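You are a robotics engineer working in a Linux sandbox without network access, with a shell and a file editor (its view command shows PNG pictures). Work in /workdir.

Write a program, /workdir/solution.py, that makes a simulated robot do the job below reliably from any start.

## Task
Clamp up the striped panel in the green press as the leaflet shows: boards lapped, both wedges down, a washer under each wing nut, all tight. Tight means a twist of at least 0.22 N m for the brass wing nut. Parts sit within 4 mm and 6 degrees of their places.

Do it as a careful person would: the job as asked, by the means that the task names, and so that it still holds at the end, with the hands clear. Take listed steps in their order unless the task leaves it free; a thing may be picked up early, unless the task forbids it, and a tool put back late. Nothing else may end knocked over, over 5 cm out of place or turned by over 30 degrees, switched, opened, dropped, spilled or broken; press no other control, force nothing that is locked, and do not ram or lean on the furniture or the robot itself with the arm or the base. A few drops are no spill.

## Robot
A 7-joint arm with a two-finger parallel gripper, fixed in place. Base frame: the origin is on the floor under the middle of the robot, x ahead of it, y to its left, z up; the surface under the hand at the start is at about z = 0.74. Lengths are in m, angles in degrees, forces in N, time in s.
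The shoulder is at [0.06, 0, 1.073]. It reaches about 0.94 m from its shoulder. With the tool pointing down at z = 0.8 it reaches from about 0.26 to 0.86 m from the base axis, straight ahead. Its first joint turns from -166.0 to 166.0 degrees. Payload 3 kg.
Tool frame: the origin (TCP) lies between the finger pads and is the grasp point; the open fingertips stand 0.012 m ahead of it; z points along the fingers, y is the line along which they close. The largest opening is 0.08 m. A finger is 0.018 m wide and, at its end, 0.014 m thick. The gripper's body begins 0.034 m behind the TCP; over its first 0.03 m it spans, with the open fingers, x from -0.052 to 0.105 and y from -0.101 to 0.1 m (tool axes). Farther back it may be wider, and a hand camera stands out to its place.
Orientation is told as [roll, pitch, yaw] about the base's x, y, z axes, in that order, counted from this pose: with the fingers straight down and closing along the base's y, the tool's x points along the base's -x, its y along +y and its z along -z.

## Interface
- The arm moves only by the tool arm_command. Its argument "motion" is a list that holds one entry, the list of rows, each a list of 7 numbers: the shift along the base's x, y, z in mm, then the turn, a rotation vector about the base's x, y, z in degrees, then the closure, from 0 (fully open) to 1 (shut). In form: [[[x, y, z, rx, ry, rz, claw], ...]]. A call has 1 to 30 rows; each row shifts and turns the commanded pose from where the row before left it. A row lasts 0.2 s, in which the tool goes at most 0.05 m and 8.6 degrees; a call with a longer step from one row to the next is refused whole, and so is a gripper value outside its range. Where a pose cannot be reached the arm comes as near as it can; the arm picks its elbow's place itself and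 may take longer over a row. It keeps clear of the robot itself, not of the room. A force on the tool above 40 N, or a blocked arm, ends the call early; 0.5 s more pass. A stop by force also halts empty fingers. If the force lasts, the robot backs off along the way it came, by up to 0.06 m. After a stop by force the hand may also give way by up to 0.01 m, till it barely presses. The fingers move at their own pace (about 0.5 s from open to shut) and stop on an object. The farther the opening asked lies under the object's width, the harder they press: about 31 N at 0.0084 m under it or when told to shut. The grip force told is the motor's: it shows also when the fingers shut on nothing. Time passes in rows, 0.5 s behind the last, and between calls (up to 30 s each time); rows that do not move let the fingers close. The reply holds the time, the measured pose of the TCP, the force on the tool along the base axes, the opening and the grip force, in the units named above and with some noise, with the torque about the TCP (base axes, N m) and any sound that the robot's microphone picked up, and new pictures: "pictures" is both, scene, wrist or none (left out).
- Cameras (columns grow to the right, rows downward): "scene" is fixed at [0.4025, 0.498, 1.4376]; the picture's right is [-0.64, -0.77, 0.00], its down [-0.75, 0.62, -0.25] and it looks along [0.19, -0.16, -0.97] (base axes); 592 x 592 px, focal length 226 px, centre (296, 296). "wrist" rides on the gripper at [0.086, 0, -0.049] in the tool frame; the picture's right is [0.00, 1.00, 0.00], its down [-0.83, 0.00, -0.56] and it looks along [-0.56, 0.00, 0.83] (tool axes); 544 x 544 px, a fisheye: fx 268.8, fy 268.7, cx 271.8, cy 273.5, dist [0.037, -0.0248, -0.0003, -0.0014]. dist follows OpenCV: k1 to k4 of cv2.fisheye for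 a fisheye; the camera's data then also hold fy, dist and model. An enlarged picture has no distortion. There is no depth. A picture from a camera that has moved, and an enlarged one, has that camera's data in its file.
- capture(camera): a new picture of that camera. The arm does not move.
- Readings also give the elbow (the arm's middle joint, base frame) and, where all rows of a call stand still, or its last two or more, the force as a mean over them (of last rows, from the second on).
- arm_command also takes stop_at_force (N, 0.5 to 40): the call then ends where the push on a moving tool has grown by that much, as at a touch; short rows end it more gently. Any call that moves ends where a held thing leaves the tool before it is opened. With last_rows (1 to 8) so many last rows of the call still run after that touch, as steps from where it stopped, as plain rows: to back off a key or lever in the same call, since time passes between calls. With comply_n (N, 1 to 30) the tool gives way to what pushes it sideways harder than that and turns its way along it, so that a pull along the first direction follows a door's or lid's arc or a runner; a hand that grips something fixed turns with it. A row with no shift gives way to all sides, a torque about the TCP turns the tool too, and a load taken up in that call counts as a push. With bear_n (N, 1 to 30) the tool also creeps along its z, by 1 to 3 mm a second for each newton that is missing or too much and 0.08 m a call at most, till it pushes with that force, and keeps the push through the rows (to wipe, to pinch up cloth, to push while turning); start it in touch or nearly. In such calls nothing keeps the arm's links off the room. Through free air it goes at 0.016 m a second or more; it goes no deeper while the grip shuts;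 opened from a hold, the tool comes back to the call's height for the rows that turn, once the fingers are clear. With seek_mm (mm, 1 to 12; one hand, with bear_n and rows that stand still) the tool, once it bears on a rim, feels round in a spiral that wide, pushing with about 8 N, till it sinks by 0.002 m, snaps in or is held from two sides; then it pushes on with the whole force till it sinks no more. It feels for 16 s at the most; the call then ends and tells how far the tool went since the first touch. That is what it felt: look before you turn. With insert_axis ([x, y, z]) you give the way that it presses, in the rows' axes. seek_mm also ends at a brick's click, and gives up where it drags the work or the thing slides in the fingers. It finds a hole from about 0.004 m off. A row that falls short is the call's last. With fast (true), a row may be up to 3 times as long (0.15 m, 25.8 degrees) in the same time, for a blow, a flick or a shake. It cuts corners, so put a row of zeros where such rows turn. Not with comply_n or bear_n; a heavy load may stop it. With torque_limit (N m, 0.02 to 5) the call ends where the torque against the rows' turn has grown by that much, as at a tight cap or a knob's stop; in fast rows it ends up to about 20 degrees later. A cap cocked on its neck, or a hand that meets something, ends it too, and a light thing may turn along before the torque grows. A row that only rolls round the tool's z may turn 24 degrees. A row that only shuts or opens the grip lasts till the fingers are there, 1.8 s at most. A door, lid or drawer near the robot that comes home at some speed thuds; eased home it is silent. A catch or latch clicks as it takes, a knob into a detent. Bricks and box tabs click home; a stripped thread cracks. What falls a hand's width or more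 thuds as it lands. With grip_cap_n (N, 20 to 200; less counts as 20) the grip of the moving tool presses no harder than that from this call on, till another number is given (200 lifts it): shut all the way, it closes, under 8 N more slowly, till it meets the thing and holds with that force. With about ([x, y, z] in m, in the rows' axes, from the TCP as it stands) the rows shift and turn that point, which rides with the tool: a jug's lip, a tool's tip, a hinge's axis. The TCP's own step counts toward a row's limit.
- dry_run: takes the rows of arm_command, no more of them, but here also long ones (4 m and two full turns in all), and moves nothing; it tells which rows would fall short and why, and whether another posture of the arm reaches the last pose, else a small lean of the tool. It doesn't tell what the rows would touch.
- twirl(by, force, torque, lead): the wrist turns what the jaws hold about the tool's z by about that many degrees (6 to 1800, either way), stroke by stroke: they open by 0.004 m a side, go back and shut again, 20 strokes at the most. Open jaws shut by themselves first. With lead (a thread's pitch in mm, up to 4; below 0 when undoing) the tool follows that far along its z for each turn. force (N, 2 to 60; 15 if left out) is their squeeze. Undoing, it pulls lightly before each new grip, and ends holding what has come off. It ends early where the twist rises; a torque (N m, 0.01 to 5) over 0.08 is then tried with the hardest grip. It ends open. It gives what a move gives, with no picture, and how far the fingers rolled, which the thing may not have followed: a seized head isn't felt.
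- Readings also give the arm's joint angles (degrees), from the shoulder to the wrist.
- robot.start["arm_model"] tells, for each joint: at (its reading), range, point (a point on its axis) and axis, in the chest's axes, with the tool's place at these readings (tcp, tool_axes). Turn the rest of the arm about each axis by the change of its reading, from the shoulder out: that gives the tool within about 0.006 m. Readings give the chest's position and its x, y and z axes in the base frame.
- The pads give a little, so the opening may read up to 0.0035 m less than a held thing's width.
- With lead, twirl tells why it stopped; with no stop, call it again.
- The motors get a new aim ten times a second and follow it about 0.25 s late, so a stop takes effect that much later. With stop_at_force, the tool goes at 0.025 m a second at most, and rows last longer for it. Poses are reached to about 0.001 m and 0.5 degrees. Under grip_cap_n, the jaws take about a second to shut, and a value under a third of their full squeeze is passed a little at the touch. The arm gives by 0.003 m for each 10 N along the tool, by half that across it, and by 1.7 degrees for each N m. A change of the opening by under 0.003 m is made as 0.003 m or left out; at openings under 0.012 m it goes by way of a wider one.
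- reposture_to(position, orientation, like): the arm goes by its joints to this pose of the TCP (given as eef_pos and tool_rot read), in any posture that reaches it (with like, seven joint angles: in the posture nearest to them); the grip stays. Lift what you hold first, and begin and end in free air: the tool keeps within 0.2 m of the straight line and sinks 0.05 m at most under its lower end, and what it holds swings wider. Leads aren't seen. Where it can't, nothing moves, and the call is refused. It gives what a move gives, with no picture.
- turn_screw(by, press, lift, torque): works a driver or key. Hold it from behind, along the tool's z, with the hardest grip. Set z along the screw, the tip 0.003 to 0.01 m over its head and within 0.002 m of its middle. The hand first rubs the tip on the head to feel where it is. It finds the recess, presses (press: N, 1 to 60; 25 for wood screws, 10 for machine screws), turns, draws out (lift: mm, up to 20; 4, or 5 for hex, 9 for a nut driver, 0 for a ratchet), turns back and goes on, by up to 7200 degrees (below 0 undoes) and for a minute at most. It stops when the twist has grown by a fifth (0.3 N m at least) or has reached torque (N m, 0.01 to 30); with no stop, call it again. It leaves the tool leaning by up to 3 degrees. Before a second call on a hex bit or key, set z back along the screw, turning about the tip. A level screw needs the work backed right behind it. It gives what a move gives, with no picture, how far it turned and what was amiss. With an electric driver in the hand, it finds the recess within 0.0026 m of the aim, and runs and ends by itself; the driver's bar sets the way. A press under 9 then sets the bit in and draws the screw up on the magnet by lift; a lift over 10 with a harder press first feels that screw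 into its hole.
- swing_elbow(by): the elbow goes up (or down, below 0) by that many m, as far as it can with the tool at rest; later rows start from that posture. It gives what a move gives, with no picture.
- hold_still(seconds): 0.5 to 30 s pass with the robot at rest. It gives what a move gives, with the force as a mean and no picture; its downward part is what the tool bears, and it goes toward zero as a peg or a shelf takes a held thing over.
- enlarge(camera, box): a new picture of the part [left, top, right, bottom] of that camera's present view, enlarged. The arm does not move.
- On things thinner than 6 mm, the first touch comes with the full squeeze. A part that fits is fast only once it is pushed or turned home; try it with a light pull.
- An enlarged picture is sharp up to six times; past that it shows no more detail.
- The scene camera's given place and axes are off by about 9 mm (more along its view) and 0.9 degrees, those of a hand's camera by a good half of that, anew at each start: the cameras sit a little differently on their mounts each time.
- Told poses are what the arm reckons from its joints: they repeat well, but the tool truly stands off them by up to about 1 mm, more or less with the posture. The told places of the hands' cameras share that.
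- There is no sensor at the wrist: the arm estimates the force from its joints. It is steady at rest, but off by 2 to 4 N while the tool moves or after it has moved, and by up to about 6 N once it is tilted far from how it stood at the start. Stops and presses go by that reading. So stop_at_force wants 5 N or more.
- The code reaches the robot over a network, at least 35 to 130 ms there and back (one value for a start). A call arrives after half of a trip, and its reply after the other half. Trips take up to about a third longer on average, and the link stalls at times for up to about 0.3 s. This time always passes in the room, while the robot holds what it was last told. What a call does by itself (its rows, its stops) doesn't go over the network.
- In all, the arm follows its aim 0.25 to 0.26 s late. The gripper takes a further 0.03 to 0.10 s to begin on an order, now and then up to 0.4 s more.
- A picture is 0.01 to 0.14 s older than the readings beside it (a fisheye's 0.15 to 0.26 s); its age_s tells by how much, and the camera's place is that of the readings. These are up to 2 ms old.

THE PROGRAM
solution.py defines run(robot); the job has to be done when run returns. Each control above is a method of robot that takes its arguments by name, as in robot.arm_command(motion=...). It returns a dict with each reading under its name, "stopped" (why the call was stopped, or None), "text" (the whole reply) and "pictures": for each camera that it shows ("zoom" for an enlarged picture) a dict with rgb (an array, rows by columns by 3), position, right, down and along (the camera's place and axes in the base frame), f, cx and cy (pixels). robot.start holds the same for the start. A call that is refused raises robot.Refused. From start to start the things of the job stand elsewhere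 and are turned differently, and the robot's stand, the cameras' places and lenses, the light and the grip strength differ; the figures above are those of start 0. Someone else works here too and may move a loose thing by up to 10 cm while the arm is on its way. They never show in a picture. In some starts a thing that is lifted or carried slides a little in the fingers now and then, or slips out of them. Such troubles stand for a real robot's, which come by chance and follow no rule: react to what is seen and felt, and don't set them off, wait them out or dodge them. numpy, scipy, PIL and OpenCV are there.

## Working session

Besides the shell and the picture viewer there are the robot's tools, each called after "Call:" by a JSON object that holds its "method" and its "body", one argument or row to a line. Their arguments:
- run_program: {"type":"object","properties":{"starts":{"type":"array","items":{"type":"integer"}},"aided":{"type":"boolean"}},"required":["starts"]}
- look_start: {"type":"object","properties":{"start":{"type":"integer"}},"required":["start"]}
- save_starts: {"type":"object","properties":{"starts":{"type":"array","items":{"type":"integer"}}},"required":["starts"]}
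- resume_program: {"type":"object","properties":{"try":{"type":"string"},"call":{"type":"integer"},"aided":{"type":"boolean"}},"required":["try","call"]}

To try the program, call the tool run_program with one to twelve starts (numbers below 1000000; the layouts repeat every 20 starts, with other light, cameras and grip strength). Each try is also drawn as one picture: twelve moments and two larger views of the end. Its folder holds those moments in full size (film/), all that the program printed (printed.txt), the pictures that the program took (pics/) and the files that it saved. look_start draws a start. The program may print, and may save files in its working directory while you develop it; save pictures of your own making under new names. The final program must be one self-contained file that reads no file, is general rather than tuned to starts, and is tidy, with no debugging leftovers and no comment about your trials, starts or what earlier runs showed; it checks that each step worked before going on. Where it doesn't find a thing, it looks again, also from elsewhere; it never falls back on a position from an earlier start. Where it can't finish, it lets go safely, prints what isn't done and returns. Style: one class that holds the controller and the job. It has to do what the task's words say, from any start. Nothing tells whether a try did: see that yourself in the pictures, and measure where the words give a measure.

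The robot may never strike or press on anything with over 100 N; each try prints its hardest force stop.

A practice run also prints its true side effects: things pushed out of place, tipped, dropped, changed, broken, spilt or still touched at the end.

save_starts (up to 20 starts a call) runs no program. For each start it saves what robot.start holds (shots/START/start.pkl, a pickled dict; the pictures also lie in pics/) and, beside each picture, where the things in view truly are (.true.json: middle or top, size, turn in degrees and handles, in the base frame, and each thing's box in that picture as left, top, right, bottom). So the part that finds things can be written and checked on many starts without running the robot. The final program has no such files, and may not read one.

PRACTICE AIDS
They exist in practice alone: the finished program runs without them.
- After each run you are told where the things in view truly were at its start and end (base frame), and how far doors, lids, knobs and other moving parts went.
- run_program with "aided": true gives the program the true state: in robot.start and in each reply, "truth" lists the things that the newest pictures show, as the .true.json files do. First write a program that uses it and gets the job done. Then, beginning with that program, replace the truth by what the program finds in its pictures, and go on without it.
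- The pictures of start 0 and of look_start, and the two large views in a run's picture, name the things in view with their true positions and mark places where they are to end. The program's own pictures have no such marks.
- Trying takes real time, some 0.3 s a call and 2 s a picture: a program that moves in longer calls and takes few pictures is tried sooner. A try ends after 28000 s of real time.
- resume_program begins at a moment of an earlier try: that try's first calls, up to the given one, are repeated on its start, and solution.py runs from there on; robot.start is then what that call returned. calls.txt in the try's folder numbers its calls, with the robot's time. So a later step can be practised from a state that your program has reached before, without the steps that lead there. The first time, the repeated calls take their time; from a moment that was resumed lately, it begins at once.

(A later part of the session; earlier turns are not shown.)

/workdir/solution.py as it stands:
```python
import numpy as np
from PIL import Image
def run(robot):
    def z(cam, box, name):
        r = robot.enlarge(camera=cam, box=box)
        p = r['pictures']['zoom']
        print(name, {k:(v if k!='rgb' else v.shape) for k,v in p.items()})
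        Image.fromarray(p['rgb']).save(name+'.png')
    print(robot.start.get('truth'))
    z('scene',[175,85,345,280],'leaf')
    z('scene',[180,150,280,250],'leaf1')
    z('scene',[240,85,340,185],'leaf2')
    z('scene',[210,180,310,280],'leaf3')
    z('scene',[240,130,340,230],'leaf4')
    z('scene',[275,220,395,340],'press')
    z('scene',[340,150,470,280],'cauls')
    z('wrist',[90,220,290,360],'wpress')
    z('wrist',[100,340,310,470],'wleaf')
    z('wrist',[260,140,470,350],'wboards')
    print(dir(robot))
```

View /tmp/a.png

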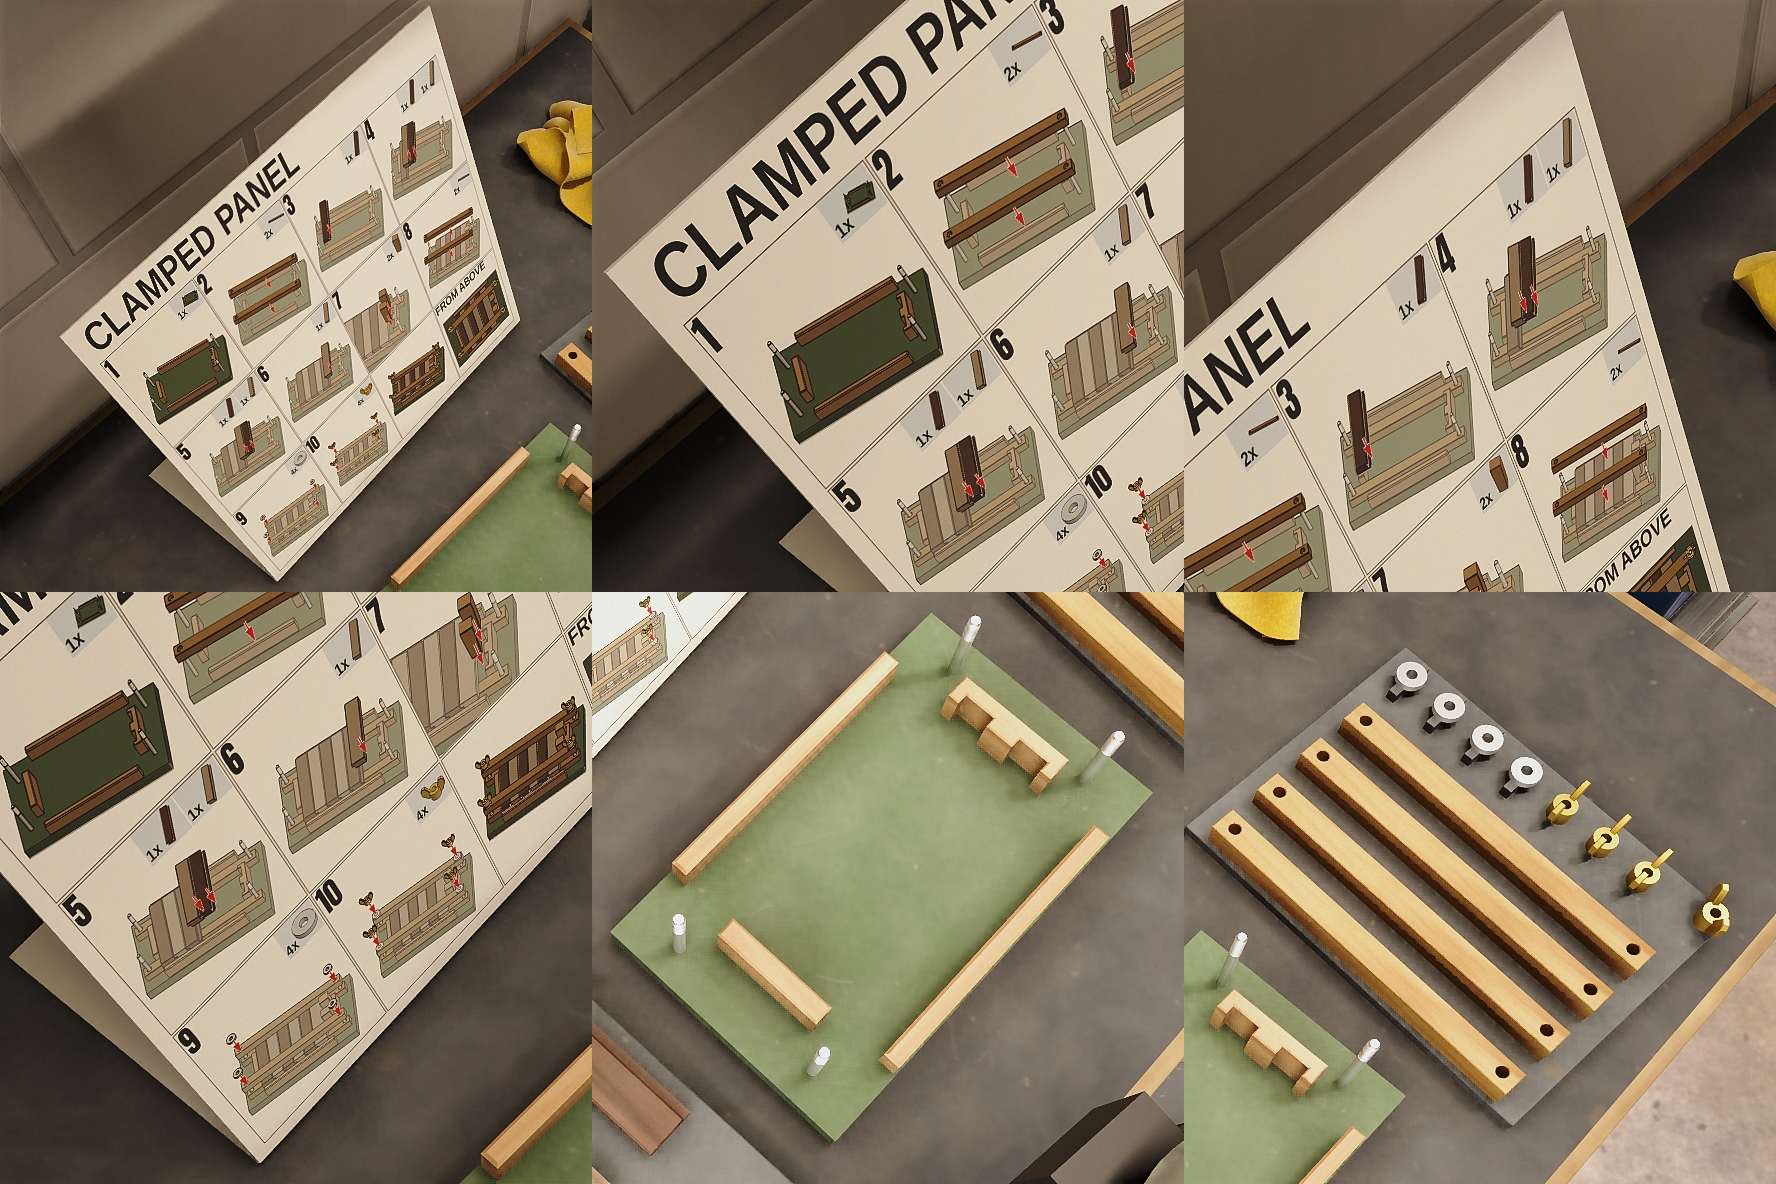

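```bash
cd /workdir; python3 -c "
import json
for s in range(20):
    T={}
    for c in ['scene','wrist']:
        for t in json.load(open(f'shots/{s}/pics/000_{c}.true.json'))['things']:
            T[(t['name'],tuple(t['centre']))]=t
    print('start',s,len(T))
    print('   '+'; '.join(f\"{''.join(w[0] for w in t['name'].split())} {t['centre'][0]:.3f},{t['centre'][1]:.3f},{t['centre'][2]:.3f} {t['yaw']:.0f}\"+(f\" T{t['tilt']}\" if t['tilt'] else '') for t in T.values()))
names=set()
for s in range(20):
    for c in ['scene','wrist']:
        for t in json.load(open(f'shots/{s}/pics/000_{c}.true.json'))['things']:
            names.add((t['name'],tuple(t['size']),tuple(t.keys())))
for n in sorted(names): print(n)
"
```

```text
start 0 16
   web 0.543,0.470,0.755 -82; plb 0.517,0.660,0.755 -82; wlb 0.288,0.632,0.755 -1; plb 0.534,0.534,0.755 -82; wlb 0.525,0.597,0.755 -82; peb 0.398,0.583,0.755 8; bw 0.335,0.464,0.774 -123; bw 0.321,0.414,0.774 31; oc 0.536,0.021,0.756 2; tw 0.564,-0.184,0.758 -88; oc 0.538,-0.027,0.756 2; tw 0.604,-0.182,0.758 -88; oc 0.540,-0.075,0.756 2; tw 0.643,-0.180,0.758 -88; oc 0.542,-0.123,0.756 2; tw 0.683,-0.179,0.758 -88
start 1 16
   web 0.494,0.459,0.755 -85; plb 0.479,0.651,0.755 -85; wlb 0.272,0.636,0.755 3; plb 0.489,0.523,0.755 -85; wlb 0.484,0.587,0.755 -85; peb 0.351,0.614,0.755 4; bw 0.382,0.427,0.774 -24; bw 0.300,0.362,0.752 -104 T87; oc 0.461,0.021,0.756 6; tw 0.479,-0.196,0.758 -86; oc 0.539,-0.025,0.756 3; tw 0.518,-0.193,0.758 -86; oc 0.451,-0.088,0.756 4; tw 0.558,-0.191,0.758 -86; oc 0.455,-0.136,0.756 4; tw 0.597,-0.188,0.758 -86
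start 2 16
   web 0.514,0.323,0.755 -85; plb 0.556,0.524,0.755 111; wlb 0.305,0.437,0.755 5; plb 0.607,0.395,0.754 -83 T5; wlb 0.503,0.451,0.755 -85; peb 0.360,0.474,0.755 -170; bw 0.375,0.297,0.774 -174; bw 0.403,0.352,0.774 -68; oc 0.471,-0.118,0.756 4; tw 0.503,-0.323,0.758 -86; oc 0.474,-0.166,0.756 4; tw 0.543,-0.320,0.758 -86; oc 0.477,-0.214,0.756 4; tw 0.582,-0.318,0.758 -86; oc 0.480,-0.262,0.756 4; tw 0.622,-0.315,0.758 -86
start 3 16
   web 0.525,0.332,0.755 -87; plb 0.506,0.557,0.754 97 T21; wlb 0.286,0.435,0.755 15; plb 0.521,0.396,0.755 -87; wlb 0.518,0.460,0.755 -87; peb 0.390,0.456,0.755 3; bw 0.397,0.328,0.774 -87; bw 0.358,0.316,0.774 115; oc 0.500,-0.110,0.756 4; tw 0.534,-0.314,0.758 -86; oc 0.503,-0.158,0.756 4; tw 0.574,-0.311,0.758 -86; oc 0.507,-0.206,0.756 4; tw 0.613,-0.308,0.758 -86; oc 0.510,-0.254,0.756 4; tw 0.652,-0.306,0.758 -86
start 4 16
   web 0.482,0.423,0.755 -83; plb 0.519,0.643,0.755 -66; wlb 0.238,0.578,0.755 155; plb 0.474,0.487,0.755 -83; wlb 0.466,0.550,0.755 -83; peb 0.338,0.538,0.755 7; bw 0.391,0.628,0.774 -60; bw 0.246,0.377,0.774 -2; oc 0.398,-0.024,0.756 6; tw 0.439,-0.226,0.758 -84; oc 0.403,-0.071,0.756 6; tw 0.479,-0.222,0.758 -84; oc 0.408,-0.119,0.756 6; tw 0.518,-0.218,0.758 -84; oc 0.413,-0.167,0.756 6; tw 0.557,-0.214,0.758 -84
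start 5 16
   web 0.560,0.465,0.755 -87; plb 0.550,0.657,0.755 -87; wlb 0.301,0.561,0.750 3 T23; plb 0.557,0.529,0.755 -87; wlb 0.553,0.593,0.755 -87; peb 0.419,0.564,0.755 -9; bw 0.446,0.433,0.774 -27; bw 0.347,0.436,0.774 -154; oc 0.456,-0.003,0.756 1; tw 0.478,-0.208,0.758 -89; oc 0.456,-0.051,0.756 1; tw 0.517,-0.208,0.758 -89; oc 0.457,-0.099,0.756 1; tw 0.557,-0.208,0.758 -89; oc 0.457,-0.147,0.756 1; tw 0.596,-0.207,0.758 -89
start 6 16
   web 0.580,0.294,0.755 -97; plb 0.604,0.485,0.755 -97; wlb 0.400,0.450,0.755 -7; plb 0.588,0.358,0.755 -97; wlb 0.596,0.421,0.755 -97; peb 0.456,0.466,0.755 171; bw 0.444,0.257,0.763 -95 T57; bw 0.401,0.292,0.774 -28; oc 0.452,-0.144,0.756 -11; tw 0.433,-0.350,0.758 -101; oc 0.443,-0.191,0.756 -11; tw 0.472,-0.357,0.758 -101; oc 0.434,-0.238,0.756 -11; tw 0.511,-0.365,0.758 -101; oc 0.425,-0.285,0.756 -11; tw 0.549,-0.372,0.758 -101
start 7 16
   web 0.422,0.490,0.755 -77; plb 0.380,0.678,0.755 -77; wlb 0.160,0.624,0.755 -140; plb 0.408,0.553,0.755 -77; wlb 0.394,0.615,0.755 -77; peb 0.268,0.591,0.755 13; bw 0.273,0.475,0.774 -117; bw 0.310,0.413,0.762 -77 T61; oc 0.441,0.056,0.756 15; tw 0.513,-0.138,0.758 -75; oc 0.454,0.009,0.756 15; tw 0.551,-0.128,0.758 -75; oc 0.466,-0.037,0.756 15; tw 0.589,-0.118,0.758 -75; oc 0.478,-0.084,0.756 15; tw 0.628,-0.108,0.758 -75
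start 8 16
   web 0.093,0.694,0.755 -37; plb -0.061,0.810,0.755 -37; wlb -0.195,0.668,0.755 -133; plb 0.042,0.733,0.755 -37; wlb -0.010,0.771,0.755 -37; peb -0.090,0.671,0.755 53; bw 0.012,0.594,0.774 -37; bw -0.048,0.516,0.774 155; oc 0.359,0.410,0.748 -131; tw 0.553,0.255,0.758 -38; oc 0.417,0.337,0.756 52; tw 0.578,0.287,0.758 -38; oc 0.454,0.307,0.756 52; tw 0.602,0.318,0.758 -38; oc 0.492,0.278,0.756 52; tw 0.626,0.349,0.758 -38
start 9 16
   web 0.493,0.465,0.755 -82; plb 0.464,0.691,0.754 -61 T11; wlb 0.278,0.566,0.755 8; plb 0.484,0.528,0.755 -82; wlb 0.475,0.591,0.755 -82; peb 0.347,0.576,0.755 8; bw 0.346,0.435,0.774 -76; bw 0.262,0.442,0.774 2; oc 0.526,0.039,0.756 12; tw 0.588,-0.158,0.758 -78; oc 0.536,-0.008,0.756 12; tw 0.627,-0.150,0.758 -78; oc 0.546,-0.055,0.756 12; tw 0.665,-0.142,0.758 -78; oc 0.556,-0.102,0.756 12; tw 0.704,-0.134,0.758 -78
start 10 16
   web 0.219,0.621,0.755 -45; plb 0.049,0.780,0.751 -44 T29; wlb -0.034,0.549,0.755 -163; plb 0.174,0.667,0.755 -45; wlb 0.129,0.712,0.755 -45; peb 0.035,0.625,0.755 45; bw 0.075,0.503,0.774 -112; bw 0.068,0.445,0.774 -13; oc 0.476,0.267,0.756 43; tw 0.631,0.130,0.758 -47; oc 0.508,0.232,0.756 43; tw 0.660,0.157,0.758 -47; oc 0.541,0.197,0.756 43; tw 0.689,0.185,0.758 -47; oc 0.574,0.162,0.756 43; tw 0.718,0.212,0.758 -47
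start 11 16
   web 0.444,0.538,0.755 -87; plb 0.436,0.729,0.755 -87; wlb 0.250,0.631,0.755 6; plb 0.441,0.602,0.755 -87; wlb 0.438,0.666,0.755 -87; peb 0.310,0.664,0.755 3; bw 0.402,0.471,0.766 168; bw 0.331,0.551,0.774 -92; oc 0.450,0.076,0.756 5; tw 0.488,-0.128,0.758 -85; oc 0.455,0.028,0.756 5; tw 0.527,-0.124,0.758 -85; oc 0.459,-0.020,0.756 5; tw 0.567,-0.121,0.758 -85; oc 0.463,-0.067,0.756 5; tw 0.606,-0.117,0.758 -85
start 12 16
   web 0.415,0.607,0.755 -57; plb 0.352,0.796,0.755 -65; wlb 0.157,0.597,0.755 -179; plb 0.380,0.661,0.755 -57; wlb 0.345,0.715,0.755 -57; peb 0.235,0.648,0.755 33; bw 0.305,0.541,0.774 -57; bw 0.253,0.417,0.751 -145 T90; oc 0.594,0.194,0.756 33; tw 0.723,0.033,0.758 -57; oc 0.620,0.154,0.756 33; tw 0.756,0.054,0.758 -57; oc 0.646,0.114,0.756 33; tw 0.789,0.076,0.758 -57; oc 0.673,0.074,0.756 33; tw 0.822,0.097,0.758 -57
start 13 16
   web 0.540,0.332,0.755 -91; plb 0.579,0.527,0.755 -101; wlb 0.346,0.469,0.755 -1; plb 0.542,0.396,0.755 -91; wlb 0.543,0.460,0.755 -91; peb 0.416,0.467,0.755 -1; bw 0.414,0.278,0.751 -163 T90; bw 0.270,0.369,0.751 85 T90; oc 0.461,-0.127,0.756 4; tw 0.497,-0.331,0.758 -86; oc 0.465,-0.175,0.756 4; tw 0.536,-0.328,0.758 -86; oc 0.469,-0.222,0.756 4; tw 0.575,-0.325,0.758 -86; oc 0.472,-0.270,0.756 4; tw 0.615,-0.322,0.758 -86
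start 14 16
   web 0.499,0.424,0.755 -82; plb 0.473,0.614,0.755 -82; wlb 0.285,0.529,0.755 8; plb 0.490,0.487,0.755 -82; wlb 0.482,0.551,0.755 -82; peb 0.354,0.538,0.755 8; bw 0.329,0.406,0.774 130; bw 0.279,0.415,0.774 -168; oc 0.486,0.000,0.756 8; tw 0.536,-0.201,0.758 -82; oc 0.493,-0.047,0.756 8; tw 0.575,-0.195,0.758 -82; oc 0.500,-0.095,0.756 8; tw 0.614,-0.189,0.758 -82; oc 0.507,-0.142,0.756 8; tw 0.653,-0.184,0.758 -82
start 15 16
   web 0.175,0.647,0.755 -52; plb 0.056,0.798,0.755 -52; wlb -0.112,0.670,0.755 -145; plb 0.135,0.698,0.755 -52; wlb 0.096,0.748,0.755 -52; peb -0.007,0.672,0.755 38; bw -0.003,0.523,0.774 80; bw 0.076,0.492,0.752 -53 T87; oc 0.412,0.273,0.756 37; tw 0.552,0.121,0.758 -53; oc 0.441,0.235,0.756 37; tw 0.584,0.145,0.758 -53; oc 0.470,0.197,0.756 37; tw 0.615,0.169,0.758 -53; oc 0.499,0.158,0.756 37; tw 0.647,0.193,0.758 -53
start 16 16
   web 0.446,0.492,0.755 -96; plb 0.507,0.726,0.755 -87 T6; wlb 0.235,0.596,0.755 10; plb 0.441,0.562,0.755 -80; wlb 0.430,0.625,0.755 -80; peb 0.304,0.607,0.755 10; bw 0.176,0.462,0.751 -83 T90; bw 0.279,0.481,0.774 -180; oc 0.443,0.059,0.756 6; tw 0.485,-0.144,0.758 -84; oc 0.448,0.011,0.756 6; tw 0.524,-0.140,0.758 -84; oc 0.453,-0.037,0.756 6; tw 0.563,-0.136,0.758 -84; oc 0.447,-0.089,0.756 -178; tw 0.603,-0.131,0.758 -84
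start 17 16
   web 0.590,-0.039,0.755 -138; plb 0.849,0.019,0.755 -162 T6; wlb 0.581,0.158,0.755 -44; plb 0.675,-0.029,0.755 -134; wlb 0.720,0.017,0.755 -134; peb 0.631,0.109,0.755 -44; bw 0.521,0.062,0.774 -94; bw 0.410,0.057,0.752 26 T87; oc 0.254,-0.316,0.756 -43; tw 0.127,-0.480,0.758 -133; oc 0.221,-0.351,0.756 -43; tw 0.156,-0.507,0.758 -133; oc 0.188,-0.386,0.756 -43; tw 0.185,-0.534,0.758 -133; oc 0.155,-0.421,0.756 -43; tw 0.214,-0.561,0.758 -133
start 18 16
   web 0.250,0.633,0.755 -45; plb 0.115,0.769,0.755 -45; wlb -0.044,0.652,0.755 58; plb 0.205,0.678,0.755 -45; wlb 0.160,0.724,0.755 -45; peb 0.066,0.637,0.755 45; bw 0.070,0.450,0.766 124; bw 0.040,0.507,0.774 97; oc 0.442,0.262,0.748 28; tw 0.612,0.074,0.758 -57; oc 0.509,0.194,0.756 33; tw 0.645,0.095,0.758 -57; oc 0.535,0.154,0.756 33; tw 0.678,0.117,0.758 -57; oc 0.561,0.114,0.756 33; tw 0.711,0.139,0.758 -57
start 19 16
   web 0.458,0.429,0.755 -77; plb 0.415,0.616,0.755 -77; wlb 0.236,0.513,0.755 13; plb 0.492,0.509,0.755 -74; wlb 0.429,0.554,0.755 -77; peb 0.304,0.528,0.755 13; bw 0.334,0.341,0.755 34 T89; bw 0.411,0.361,0.766 27; oc 0.441,-0.040,0.756 5; tw 0.479,-0.244,0.758 -85; oc 0.445,-0.088,0.756 5; tw 0.518,-0.241,0.758 -85; oc 0.449,-0.136,0.756 5; tw 0.557,-0.237,0.758 -85; oc 0.453,-0.184,0.756 5; tw 0.597,-0.234,0.758 -85
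('beech wedge', (0.025, 0.022, 0.052), ('name', 'centre', 'size', 'yaw', 'tilt', 'foot_top_z'))
('beech wedge', (0.025, 0.022, 0.052), ('name', 'centre', 'size', 'yaw', 'tilt', 'foot_top_z', 'box'))
('oak caul', (0.29, 0.022, 0.016), ('name', 'centre', 'size', 'yaw', 'tilt', 'foot_top_z', 'box'))
('pale edge board', (0.036, 0.16, 0.014), ('name', 'centre', 'size', 'yaw', 'tilt', 'foot_top_z'))
('pale edge board', (0.036, 0.16, 0.014), ('name', 'centre', 'size', 'yaw', 'tilt', 'foot_top_z', 'box'))
('pale lapped board', (0.036, 0.16, 0.014), ('name', 'centre', 'size', 'yaw', 'tilt', 'foot_top_z'))
('pale lapped board', (0.036, 0.16, 0.014), ('name', 'centre', 'size', 'yaw', 'tilt', 'foot_top_z', 'box'))
('thick washer', (0.024, 0.024, 0.004), ('name', 'centre', 'size', 'yaw', 'tilt', 'foot_top_z'))
('thick washer', (0.024, 0.024, 0.004), ('name', 'centre', 'size', 'yaw', 'tilt', 'foot_top_z', 'box'))
('walnut edge board', (0.036, 0.16, 0.014), ('name', 'centre', 'size', 'yaw', 'tilt', 'foot_top_z', 'box'))
('walnut lapped board', (0.036, 0.16, 0.014), ('name', 'centre', 'size', 'yaw', 'tilt', 'foot_top_z'))
('walnut lapped board', (0.036, 0.16, 0.014), ('name', 'centre', 'size', 'yaw', 'tilt', 'foot_top_z', 'box'))
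```

View /workdir/runs/002_start0/film.png

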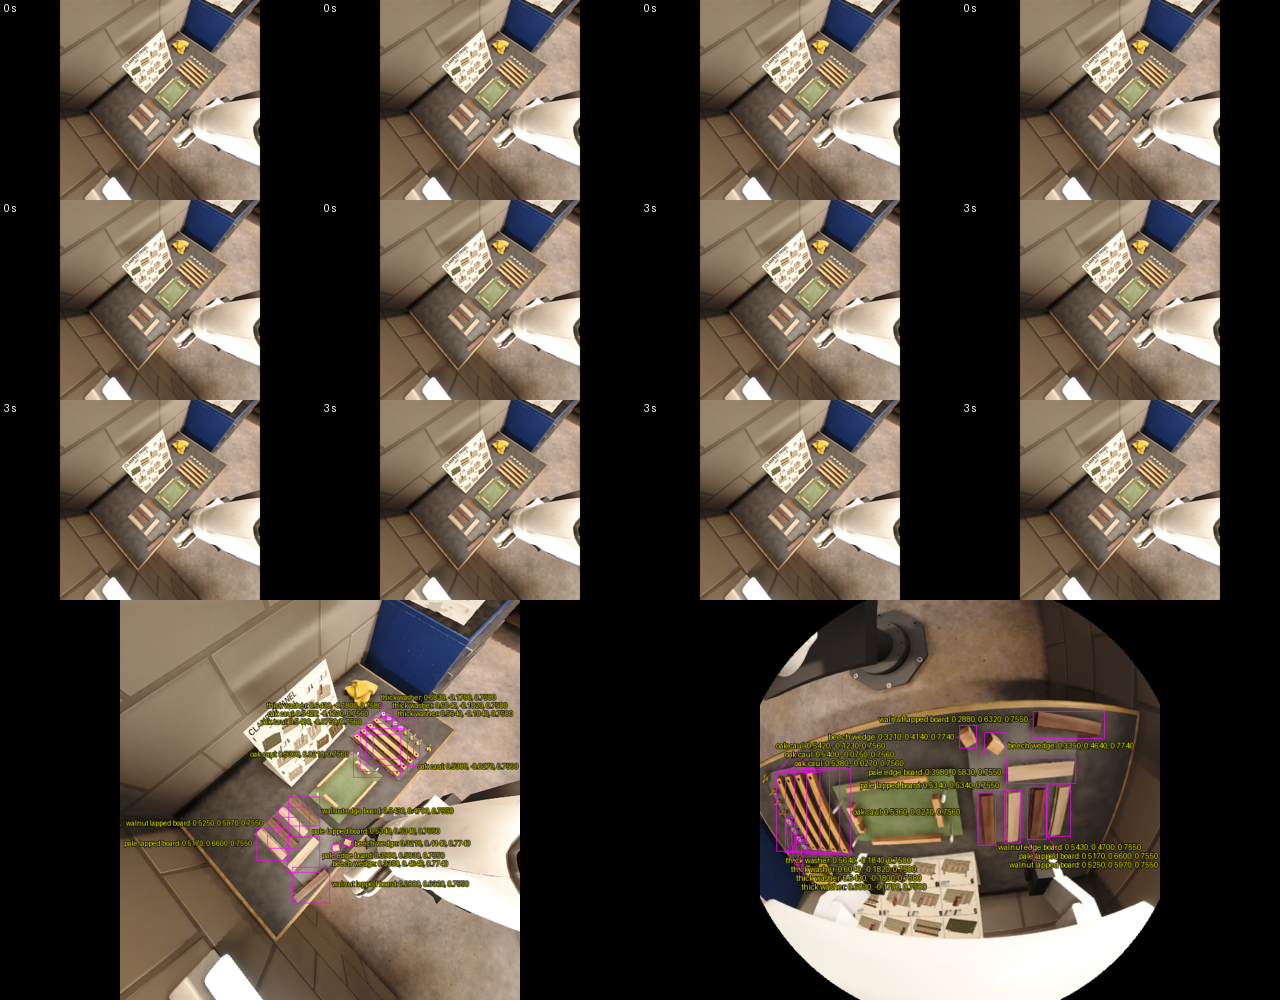

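```bash
mkdir -p /workdir/dev; cd /workdir; cat > dev/xlib.py <<'EOF'
import numpy as np, cv2, pickle, time
from scipy.spatial.transform import Rotation as Rot
R0=np.diag([-1.,1.,-1.])
def rpy(r,p,y): return Rot.from_euler('xyz',[r,p,y],degrees=True).as_matrix()@R0
CAM=np.array([0.086,0,-0.049]); ALONG=np.array([-0.5613,0,0.8276])
class X:
    def __init__(s,robot):
        s.r=robot; s.last=robot.start; s.claw=0.; s.sync(); s.log=[]
    def meas(s):
        return np.array(s.last['eef_pos'],float), rpy(*s.last['tool_rot'])
    def sync(s): s.p,s.R=s.meas()
    def go(s,p,R=None,claw=None,step=0.04,ang=7.5,settle=0,**kw):
        R=s.R if R is None else R
        if claw is not None: s.claw=claw
        d=np.array(p)-s.p; w=Rot.from_matrix(R@s.R.T).as_rotvec(degrees=True)
        n=int(max(1,np.ceil(np.linalg.norm(d)/step),np.ceil(np.linalg.norm(w)/ang)))
        rows=[[*map(float,d/n*1000),*map(float,w/n),s.claw]]*n+[[0,0,0,0,0,0,s.claw]]*settle
        for i in range(0,len(rows),30):
            s.last=s.r.arm_command(motion=[rows[i:i+30]],**kw)
            if s.last['stopped']:
                print('stopped',s.last['stopped']); s.sync(); return s.last
        s.p,s.R=np.array(p,float),R
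        return s.last
    def view(s,target,dist,yaw,pitch=0,roll=0):
        R=Rot.from_euler('z',yaw,degrees=True).as_matrix()@rpy(roll,pitch,0)
        s.go(np.array(target)-R@ALONG*dist-R@CAM,R,settle=1)
    def pic(s,name,box=None,cam='wrist'):
        r=s.r.enlarge(camera=cam,box=box) if box else s.r.capture(camera=cam)
        p=dict(r['pictures']['zoom' if box else cam]); p['name']=name
        p['tcp']=r.get('eef_pos',s.last['eef_pos']); p['rot']=r.get('tool_rot',s.last['tool_rot']); p['q']=r.get('joint angles'); p['truth']=r.get('truth')
        s.log.append(p); cv2.imwrite(name+'.png',p['rgb'][...,::-1]); return r
    def zoom(s,name,k):
        h=int(272/k); return s.pic(name,[272-h,272-h,272+h,272+h])
    def save(s): pickle.dump(s.log,open('log.pkl','wb'))
EOF
cat dev/xlib.py > solution.py; cat >> solution.py <<'EOF'
def run(robot):
    x=X(robot)
    c=[0.53,0.25,0.755]
    x.view(c,0.38,0,pitch=34); print(x.last['text']); print(x.p)
    r=x.pic('top'); print(r.keys()); print(r['text'])
    r=x.zoom('top2',2); print(r.keys()); print(r['text'])
    x.view([0.78,0.25,0.87],0.42,0,pitch=-20); print(x.last['text'])
    x.pic('leaf')
    x.zoom('leaf2',2.2)
    x.view(c,0.35,0,pitch=0); print(x.last['text'])
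    x.pic('p0'); x.zoom('p0z',2)
    x.view([0.53,0.53,0.755],0.3,0,pitch=0); print(x.last['text'])
    x.pic('b0'); x.zoom('b0z',2)
    x.save()
EOF
```

```text
(no output)
```

Call:
{"method": "run_program", "body": {
  "starts": [0],
  "aided": true
}}

```text
start 0: the program ran to its end; ended at 10 s after 12 calls; force stops 0; side effects: none; picture: runs/003_start0/film.png
truly, at the start (base frame, m): walnut edge board middle [0.543, 0.47, 0.755], turned -82.0 degrees; pale lapped board middle [0.517, 0.66, 0.755], turned -82.0 degrees; walnut lapped board middle [0.288, 0.632, 0.755], turned -1.0 degrees; pale lapped board middle [0.534, 0.534, 0.755], turned -82.0 degrees; walnut lapped board middle [0.525, 0.597, 0.755], turned -82.0 degrees; pale edge board middle [0.398, 0.583, 0.755], turned 8.0 degrees; beech wedge middle [0.335, 0.464, 0.774], turned -123.0 degrees; beech wedge middle [0.321, 0.414, 0.774], turned 31.0 degrees; oak caul middle [0.536, 0.021, 0.756], turned 2.0 degrees; thick washer middle [0.564, -0.184, 0.758], turned -88.0 degrees; oak caul middle [0.538, -0.027, 0.756], turned 2.0 degrees; thick washer middle [0.604, -0.182, 0.758], turned -88.0 degrees; oak caul middle [0.54, -0.075, 0.756], turned 2.0 degrees; thick washer middle [0.643, -0.18, 0.758], turned -88.0 degrees; oak caul middle [0.542, -0.123, 0.756], turned 2.0 degrees; thick washer middle [0.683, -0.179, 0.758], turned -88.0 degrees
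truly, at the end (base frame, m): walnut edge board middle [0.543, 0.47, 0.755], turned -82.0 degrees; pale lapped board middle [0.517, 0.66, 0.755], turned -82.0 degrees; walnut lapped board middle [0.288, 0.632, 0.755], turned -1.0 degrees; pale lapped board middle [0.534, 0.534, 0.755], turned -82.0 degrees; walnut lapped board middle [0.525, 0.597, 0.755], turned -82.0 degrees; pale edge board middle [0.398, 0.583, 0.755], turned 8.0 degrees; beech wedge middle [0.335, 0.464, 0.774], turned -123.0 degrees; beech wedge middle [0.321, 0.414, 0.774], turned 31.0 degrees; oak caul middle [0.536, 0.021, 0.756], turned 2.0 degrees; thick washer middle [0.564, -0.184, 0.758], turned -88.0 degrees; oak caul middle [0.538, -0.027, 0.756], turned 2.0 degrees; thick washer middle [0.604, -0.182, 0.758], turned -88.0 degrees; oak caul middle [0.54, -0.075, 0.756], turned 2.0 degrees; thick washer middle [0.643, -0.18, 0.758], turned -88.0 degrees; oak caul middle [0.542, -0.123, 0.756], turned 2.0 degrees; thick washer middle [0.683, -0.179, 0.758], turned -88.0 degrees
time_s: 2.4
eef_pos: [0.5727, 0.2503, 1.0457]
tool_rot: [0.0, 33.8, -0.1]
force: [-0.8, -0.4, 0.5]
ft_torque: [0.24, 0.0, 0.07]
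gripper_width: 0.08
gripper_force: 0.1
joint angles: [38.5, 27.5, -21.7, 84.2, 19.3, 102.9, 15.0]
elbow: [0.246, 0.1092, 1.3181]
joints allow a turn about the tool's z of: [110.0, -230.0]
chest position: [0.0, 0.0001, 1.073]
chest axes: [[1.0, -0.0001, 0.0], [0.0001, 1.0, 0.0], [0.0, 0.0, 1.0]]
[0.5729275  0.25       1.04628143]
dict_keys(['stopped', 'text', 'taken', 'truth', 'pictures'])
taken
dict_keys(['stopped', 'text', '1.67 times; it has an f, cx and cy of its own', 'truth', 'pictures'])
1.67 times; it has an f, cx and cy of its own
time_s: 5.1
eef_pos: [0.5366, 0.2507, 1.099]
tool_rot: [-0.1, -20.0, 0.0]
force: [-1.8, -0.6, 0.6]
ft_torque: [-0.04, -0.2, -0.14]
gripper_width: 0.08
gripper_force: 0.1
joint angles: [51.3, -11.3, -20.8, 131.5, -20.6, 43.5, 43.4]
elbow: [0.0909, -0.008, 1.398]
joints allow a turn about the tool's z of: [80.0, -280.0]
chest position: [0.0, 0.0001, 1.073]
chest axes: [[1.0, 0.0, 0.0], [0.0, 1.0, 0.0], [0.0, 0.0, 1.0]]
time_s: 7.0
eef_pos: [0.4188, 0.2503, 0.9951]
tool_rot: [-0.1, -0.3, 0.0]
force: [-0.1, -0.3, 0.3]
ft_torque: [0.18, 0.01, 0.02]
gripper_width: 0.08
gripper_force: 0.0
joint angles: [54.5, -13.7, -19.5, 145.3, -6.5, 47.7, 39.8]
elbow: [0.0831, -0.0162, 1.3979]
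joints allow a turn about the tool's z of: [80.0, -290.0]
chest position: [0.0, 0.0001, 1.073]
chest axes: [[1.0, 0.0, 0.0], [0.0, 1.0, 0.0], [0.0, 0.0, 1.0]]
time_s: 9.8
eef_pos: [0.447, 0.5303, 0.9535]
tool_rot: [0.0, 0.1, 0.0]
force: [-0.6, 1.2, -0.3]
ft_torque: [-0.07, -0.01, 0.02]
gripper_width: 0.08
gripper_force: 0.0
joint angles: [64.4, 26.1, -11.9, 100.8, 6.6, 53.9, 49.8]
elbow: [0.1669, 0.1831, 1.3209]
joints allow a turn about the tool's z of: [90.0, -290.0]
chest position: [0.0, 0.0001, 1.073]
chest axes: [[1.0, 0.0001, 0.0], [-0.0001, 1.0, 0.0], [0.0, 0.0, 1.0]]
```

```bash
cd /workdir; cat > dev/mont.py <<'EOF'
import sys,glob,os
from PIL import Image
# usage: mont.py out cols files...
out,cols=sys.argv[1],int(sys.argv[2]); fs=sys.argv[3:]
ims=[Image.open(f).convert('RGB') for f in fs]
sc=float(os.environ.get('SC',1))
if sc!=1: ims=[i.resize((int(i.width*sc),int(i.height*sc)),Image.LANCZOS) for i in ims]
w=max(i.width for i in ims); h=max(i.height for i in ims)
m=Image.new('RGB',(w*cols,h*((len(ims)+cols-1)//cols)))
for k,i in enumerate(ims): m.paste(i,((k%cols)*w,(k//cols)*h))
m.save(out)
EOF
cd runs/003_start0; python3 ../../dev/mont.py /tmp/a.png 3 top.png top2.png leaf2.png p0z.png b0.png b0z.png
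```

```text
(no output)
```

View /tmp/a.png

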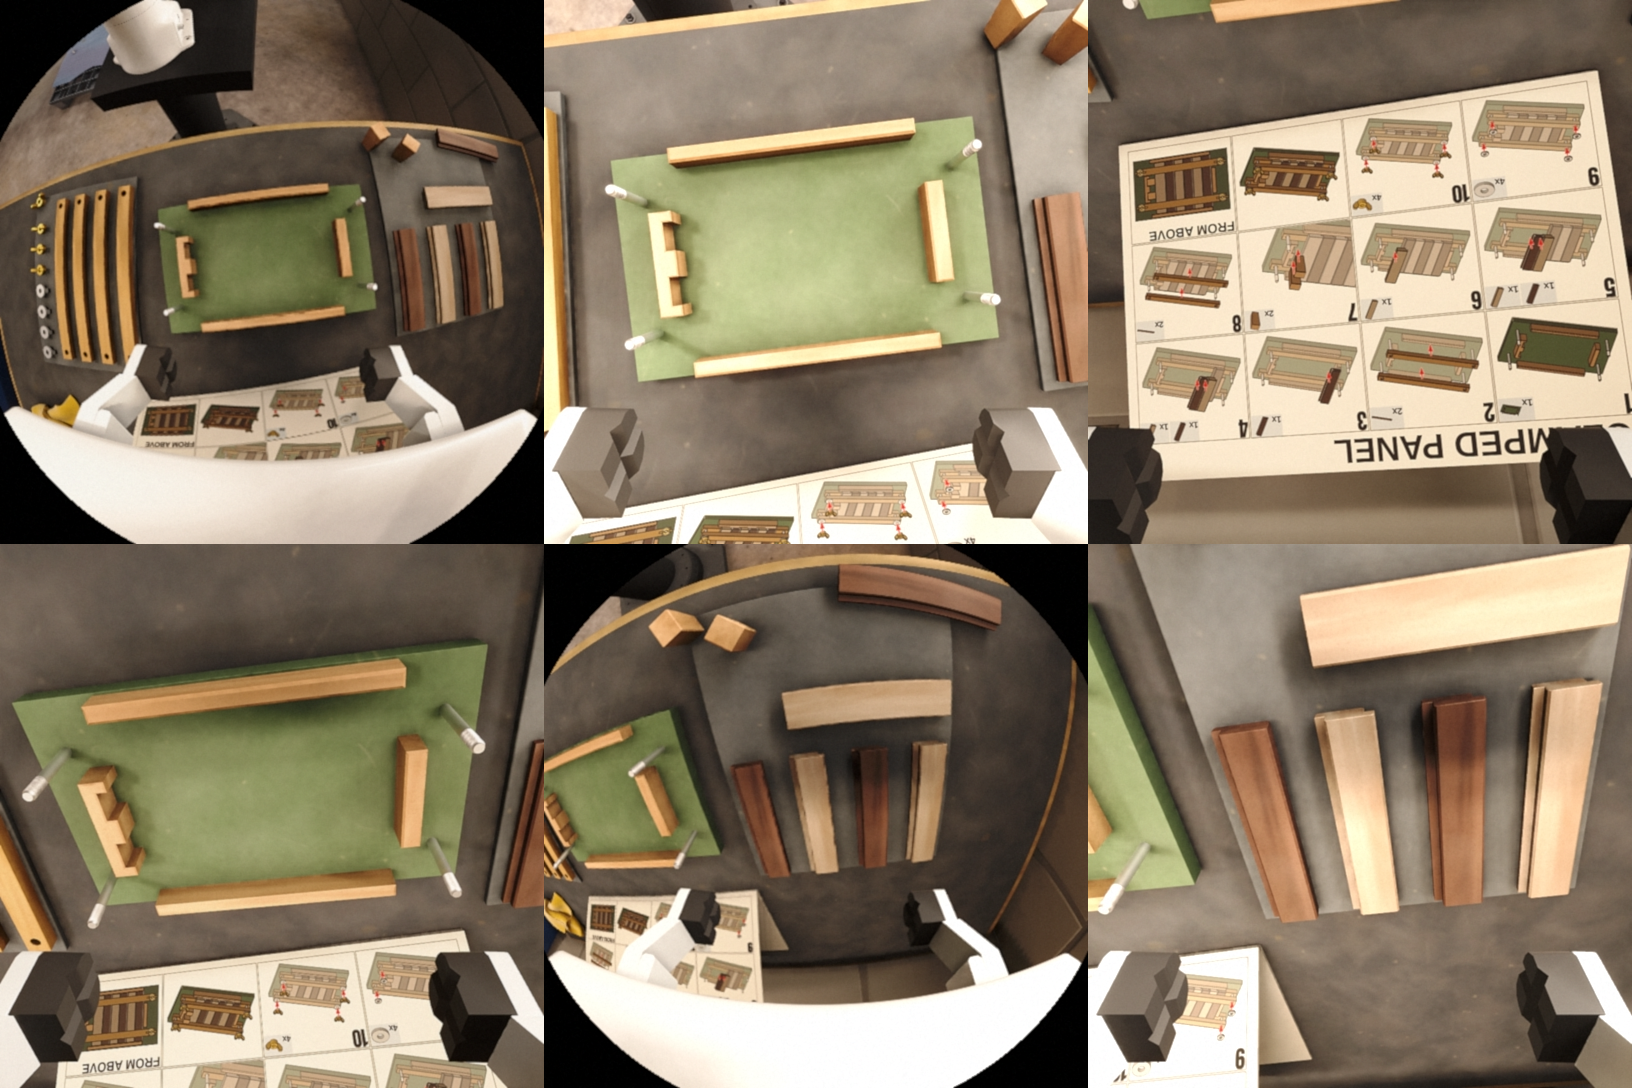

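```bash
cd /workdir; cat >> dev/xlib.py <<'EOF'
def fish(p,P):
    d=np.atleast_2d(P)-p['position']; x=d@p['right']; y=d@p['down']; z=d@p['along']
    r=np.hypot(x,y); th=np.arctan2(r,z); k=p['dist']; td=th*(1+k[0]*th**2+k[1]*th**4+k[2]*th**6+k[3]*th**8)
    return np.c_[p['cx']+p['f']*td*x/r,p['cy']+p['fy']*td*y/r]
def _at(s,name,P,size):
    p,R=s.meas(); w=s.r.start['pictures']['wrist']
    cam=dict(w); cam['position']=p+R@CAM; cam['along']=R@ALONG; cam['right']=R@[0,1,0]; cam['down']=np.cross(cam['along'],cam['right'])
    u=fish(cam,P)[0]; h=max(20,size/2/np.linalg.norm(P-cam['position'])*269)
    b=[int(max(0,u[0]-h)),int(max(0,u[1]-h)),int(min(544,u[0]+h)),int(min(544,u[1]+h))]
    return s.pic(name,b)
X.at=_at
EOF
cat dev/xlib.py > solution.py; cat >> solution.py <<'EOF'
def run(robot):
    x=X(robot)
    x.view([0.78,0.25,0.87],0.42,0,pitch=-20)
    # panels
    f=2.2
    for n,(u,v) in dict(above=(95,185),fin=(205,175),s7=(205,260),s6=(330,250),s5=(465,240),s4=(105,375),s3=(220,365),s10=(320,145)).items():
        cu=272+(u-272)/2.05; cv=272+(v-272)/2.05
        x.pic('L'+n,[int(cu-36),int(cv-36),int(cu+36),int(cv+36)])
    wb=np.array([0.535,0.135,0.77])
    x.view(wb,0.2,0,pitch=34); x.at('wb_top',wb,0.13)
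    x.view(wb,0.2,-90,pitch=-10); x.at('wb_a',wb,0.13)
    x.view(wb,0.2,0,pitch=-15); x.at('wb_b',wb,0.13)
    w=np.array([0.328,0.44,0.774])
    x.go(x.p+[0,0,0.1])
    x.view(w,0.2,0,pitch=34); x.at('w_top',w,0.12)
    x.view(w,0.2,90,pitch=-20); x.at('w_a',w,0.12)
    x.view(w,0.2,180,pitch=-20); x.at('w_b',w,0.12)
    x.go(x.p+[0,0,0.1])
    b=np.array([0.46,0.5,0.755])
    x.view(b,0.22,8,pitch=-25); x.at('b_a',b,0.12)
    x.go(x.p+[0,0,0.1])
    n=np.array([0.545,-0.185,0.76])
    x.view(n,0.2,0,pitch=34); x.at('n_top',n,0.1)
    x.view(n,0.2,90,pitch=-25); x.at('n_a',n,0.1)
    x.view(n,0.2,0,pitch=-25); x.at('n_b',n,0.1)
    x.save()
EOF
```

```text
(no output)
```

Call:
{"method": "run_program", "body": {
  "starts": [0]
}}

```text
start 0: the program ran to its end; ended at 46 s after 32 calls; force stops 0; side effects: none; picture: runs/004_start0/film.png
truly, at the start (base frame, m): walnut edge board middle [0.543, 0.47, 0.755], turned -82.0 degrees; pale lapped board middle [0.517, 0.66, 0.755], turned -82.0 degrees; walnut lapped board middle [0.288, 0.632, 0.755], turned -1.0 degrees; pale lapped board middle [0.534, 0.534, 0.755], turned -82.0 degrees; walnut lapped board middle [0.525, 0.597, 0.755], turned -82.0 degrees; pale edge board middle [0.398, 0.583, 0.755], turned 8.0 degrees; beech wedge middle [0.335, 0.464, 0.774], turned -123.0 degrees; beech wedge middle [0.321, 0.414, 0.774], turned 31.0 degrees; oak caul middle [0.536, 0.021, 0.756], turned 2.0 degrees; thick washer middle [0.564, -0.184, 0.758], turned -88.0 degrees; oak caul middle [0.538, -0.027, 0.756], turned 2.0 degrees; thick washer middle [0.604, -0.182, 0.758], turned -88.0 degrees; oak caul middle [0.54, -0.075, 0.756], turned 2.0 degrees; thick washer middle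 [0.643, -0.18, 0.758], turned -88.0 degrees; oak caul middle [0.542, -0.123, 0.756], turned 2.0 degrees; thick washer middle [0.683, -0.179, 0.758], turned -88.0 degrees
truly, at the end (base frame, m): walnut edge board middle [0.543, 0.47, 0.755], turned -82.0 degrees; pale lapped board middle [0.517, 0.66, 0.755], turned -82.0 degrees; walnut lapped board middle [0.288, 0.632, 0.755], turned -1.0 degrees; pale lapped board middle [0.534, 0.534, 0.755], turned -82.0 degrees; walnut lapped board middle [0.525, 0.597, 0.755], turned -82.0 degrees; pale edge board middle [0.398, 0.583, 0.755], turned 8.0 degrees; beech wedge middle [0.335, 0.464, 0.774], turned -123.0 degrees; beech wedge middle [0.321, 0.414, 0.774], turned 31.0 degrees; oak caul middle [0.536, 0.021, 0.756], turned 2.0 degrees; thick washer middle [0.564, -0.184, 0.758], turned -88.0 degrees; oak caul middle [0.538, -0.027, 0.756], turned 2.0 degrees; thick washer middle [0.604, -0.182, 0.758], turned -88.0 degrees; oak caul middle [0.54, -0.075, 0.756], turned 2.0 degrees; thick washer middle [0.643, -0.18, 0.758], turned -88.0 degrees; oak caul middle [0.542, -0.123, 0.756], turned 2.0 degrees; thick washer middle [0.683, -0.179, 0.758], turned -88.0 degrees
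```

```bash
cd /workdir/runs/004_start0; python3 -c "
from PIL import Image
for n in 'above fin s7 s6 s5 s4 s3 s10'.split(): Image.open('L'+n+'.png').rotate(180).save('/tmp/L'+n+'.png')
"; python3 ../../dev/mont.py /tmp/a.png 3 /tmp/Labove.png /tmp/Lfin.png /tmp/Ls7.png /tmp/Ls6.png /tmp/Ls4.png /tmp/Ls3.png;  python3 ../../dev/mont.py /tmp/b.png 3 wb_top.png wb_a.png wb_b.png w_top.png w_a.png w_b.png; python3 ../../dev/mont.py /tmp/c.png 2 b_a.png n_top.png n_a.png n_b.png
```

```text
(no output)
```

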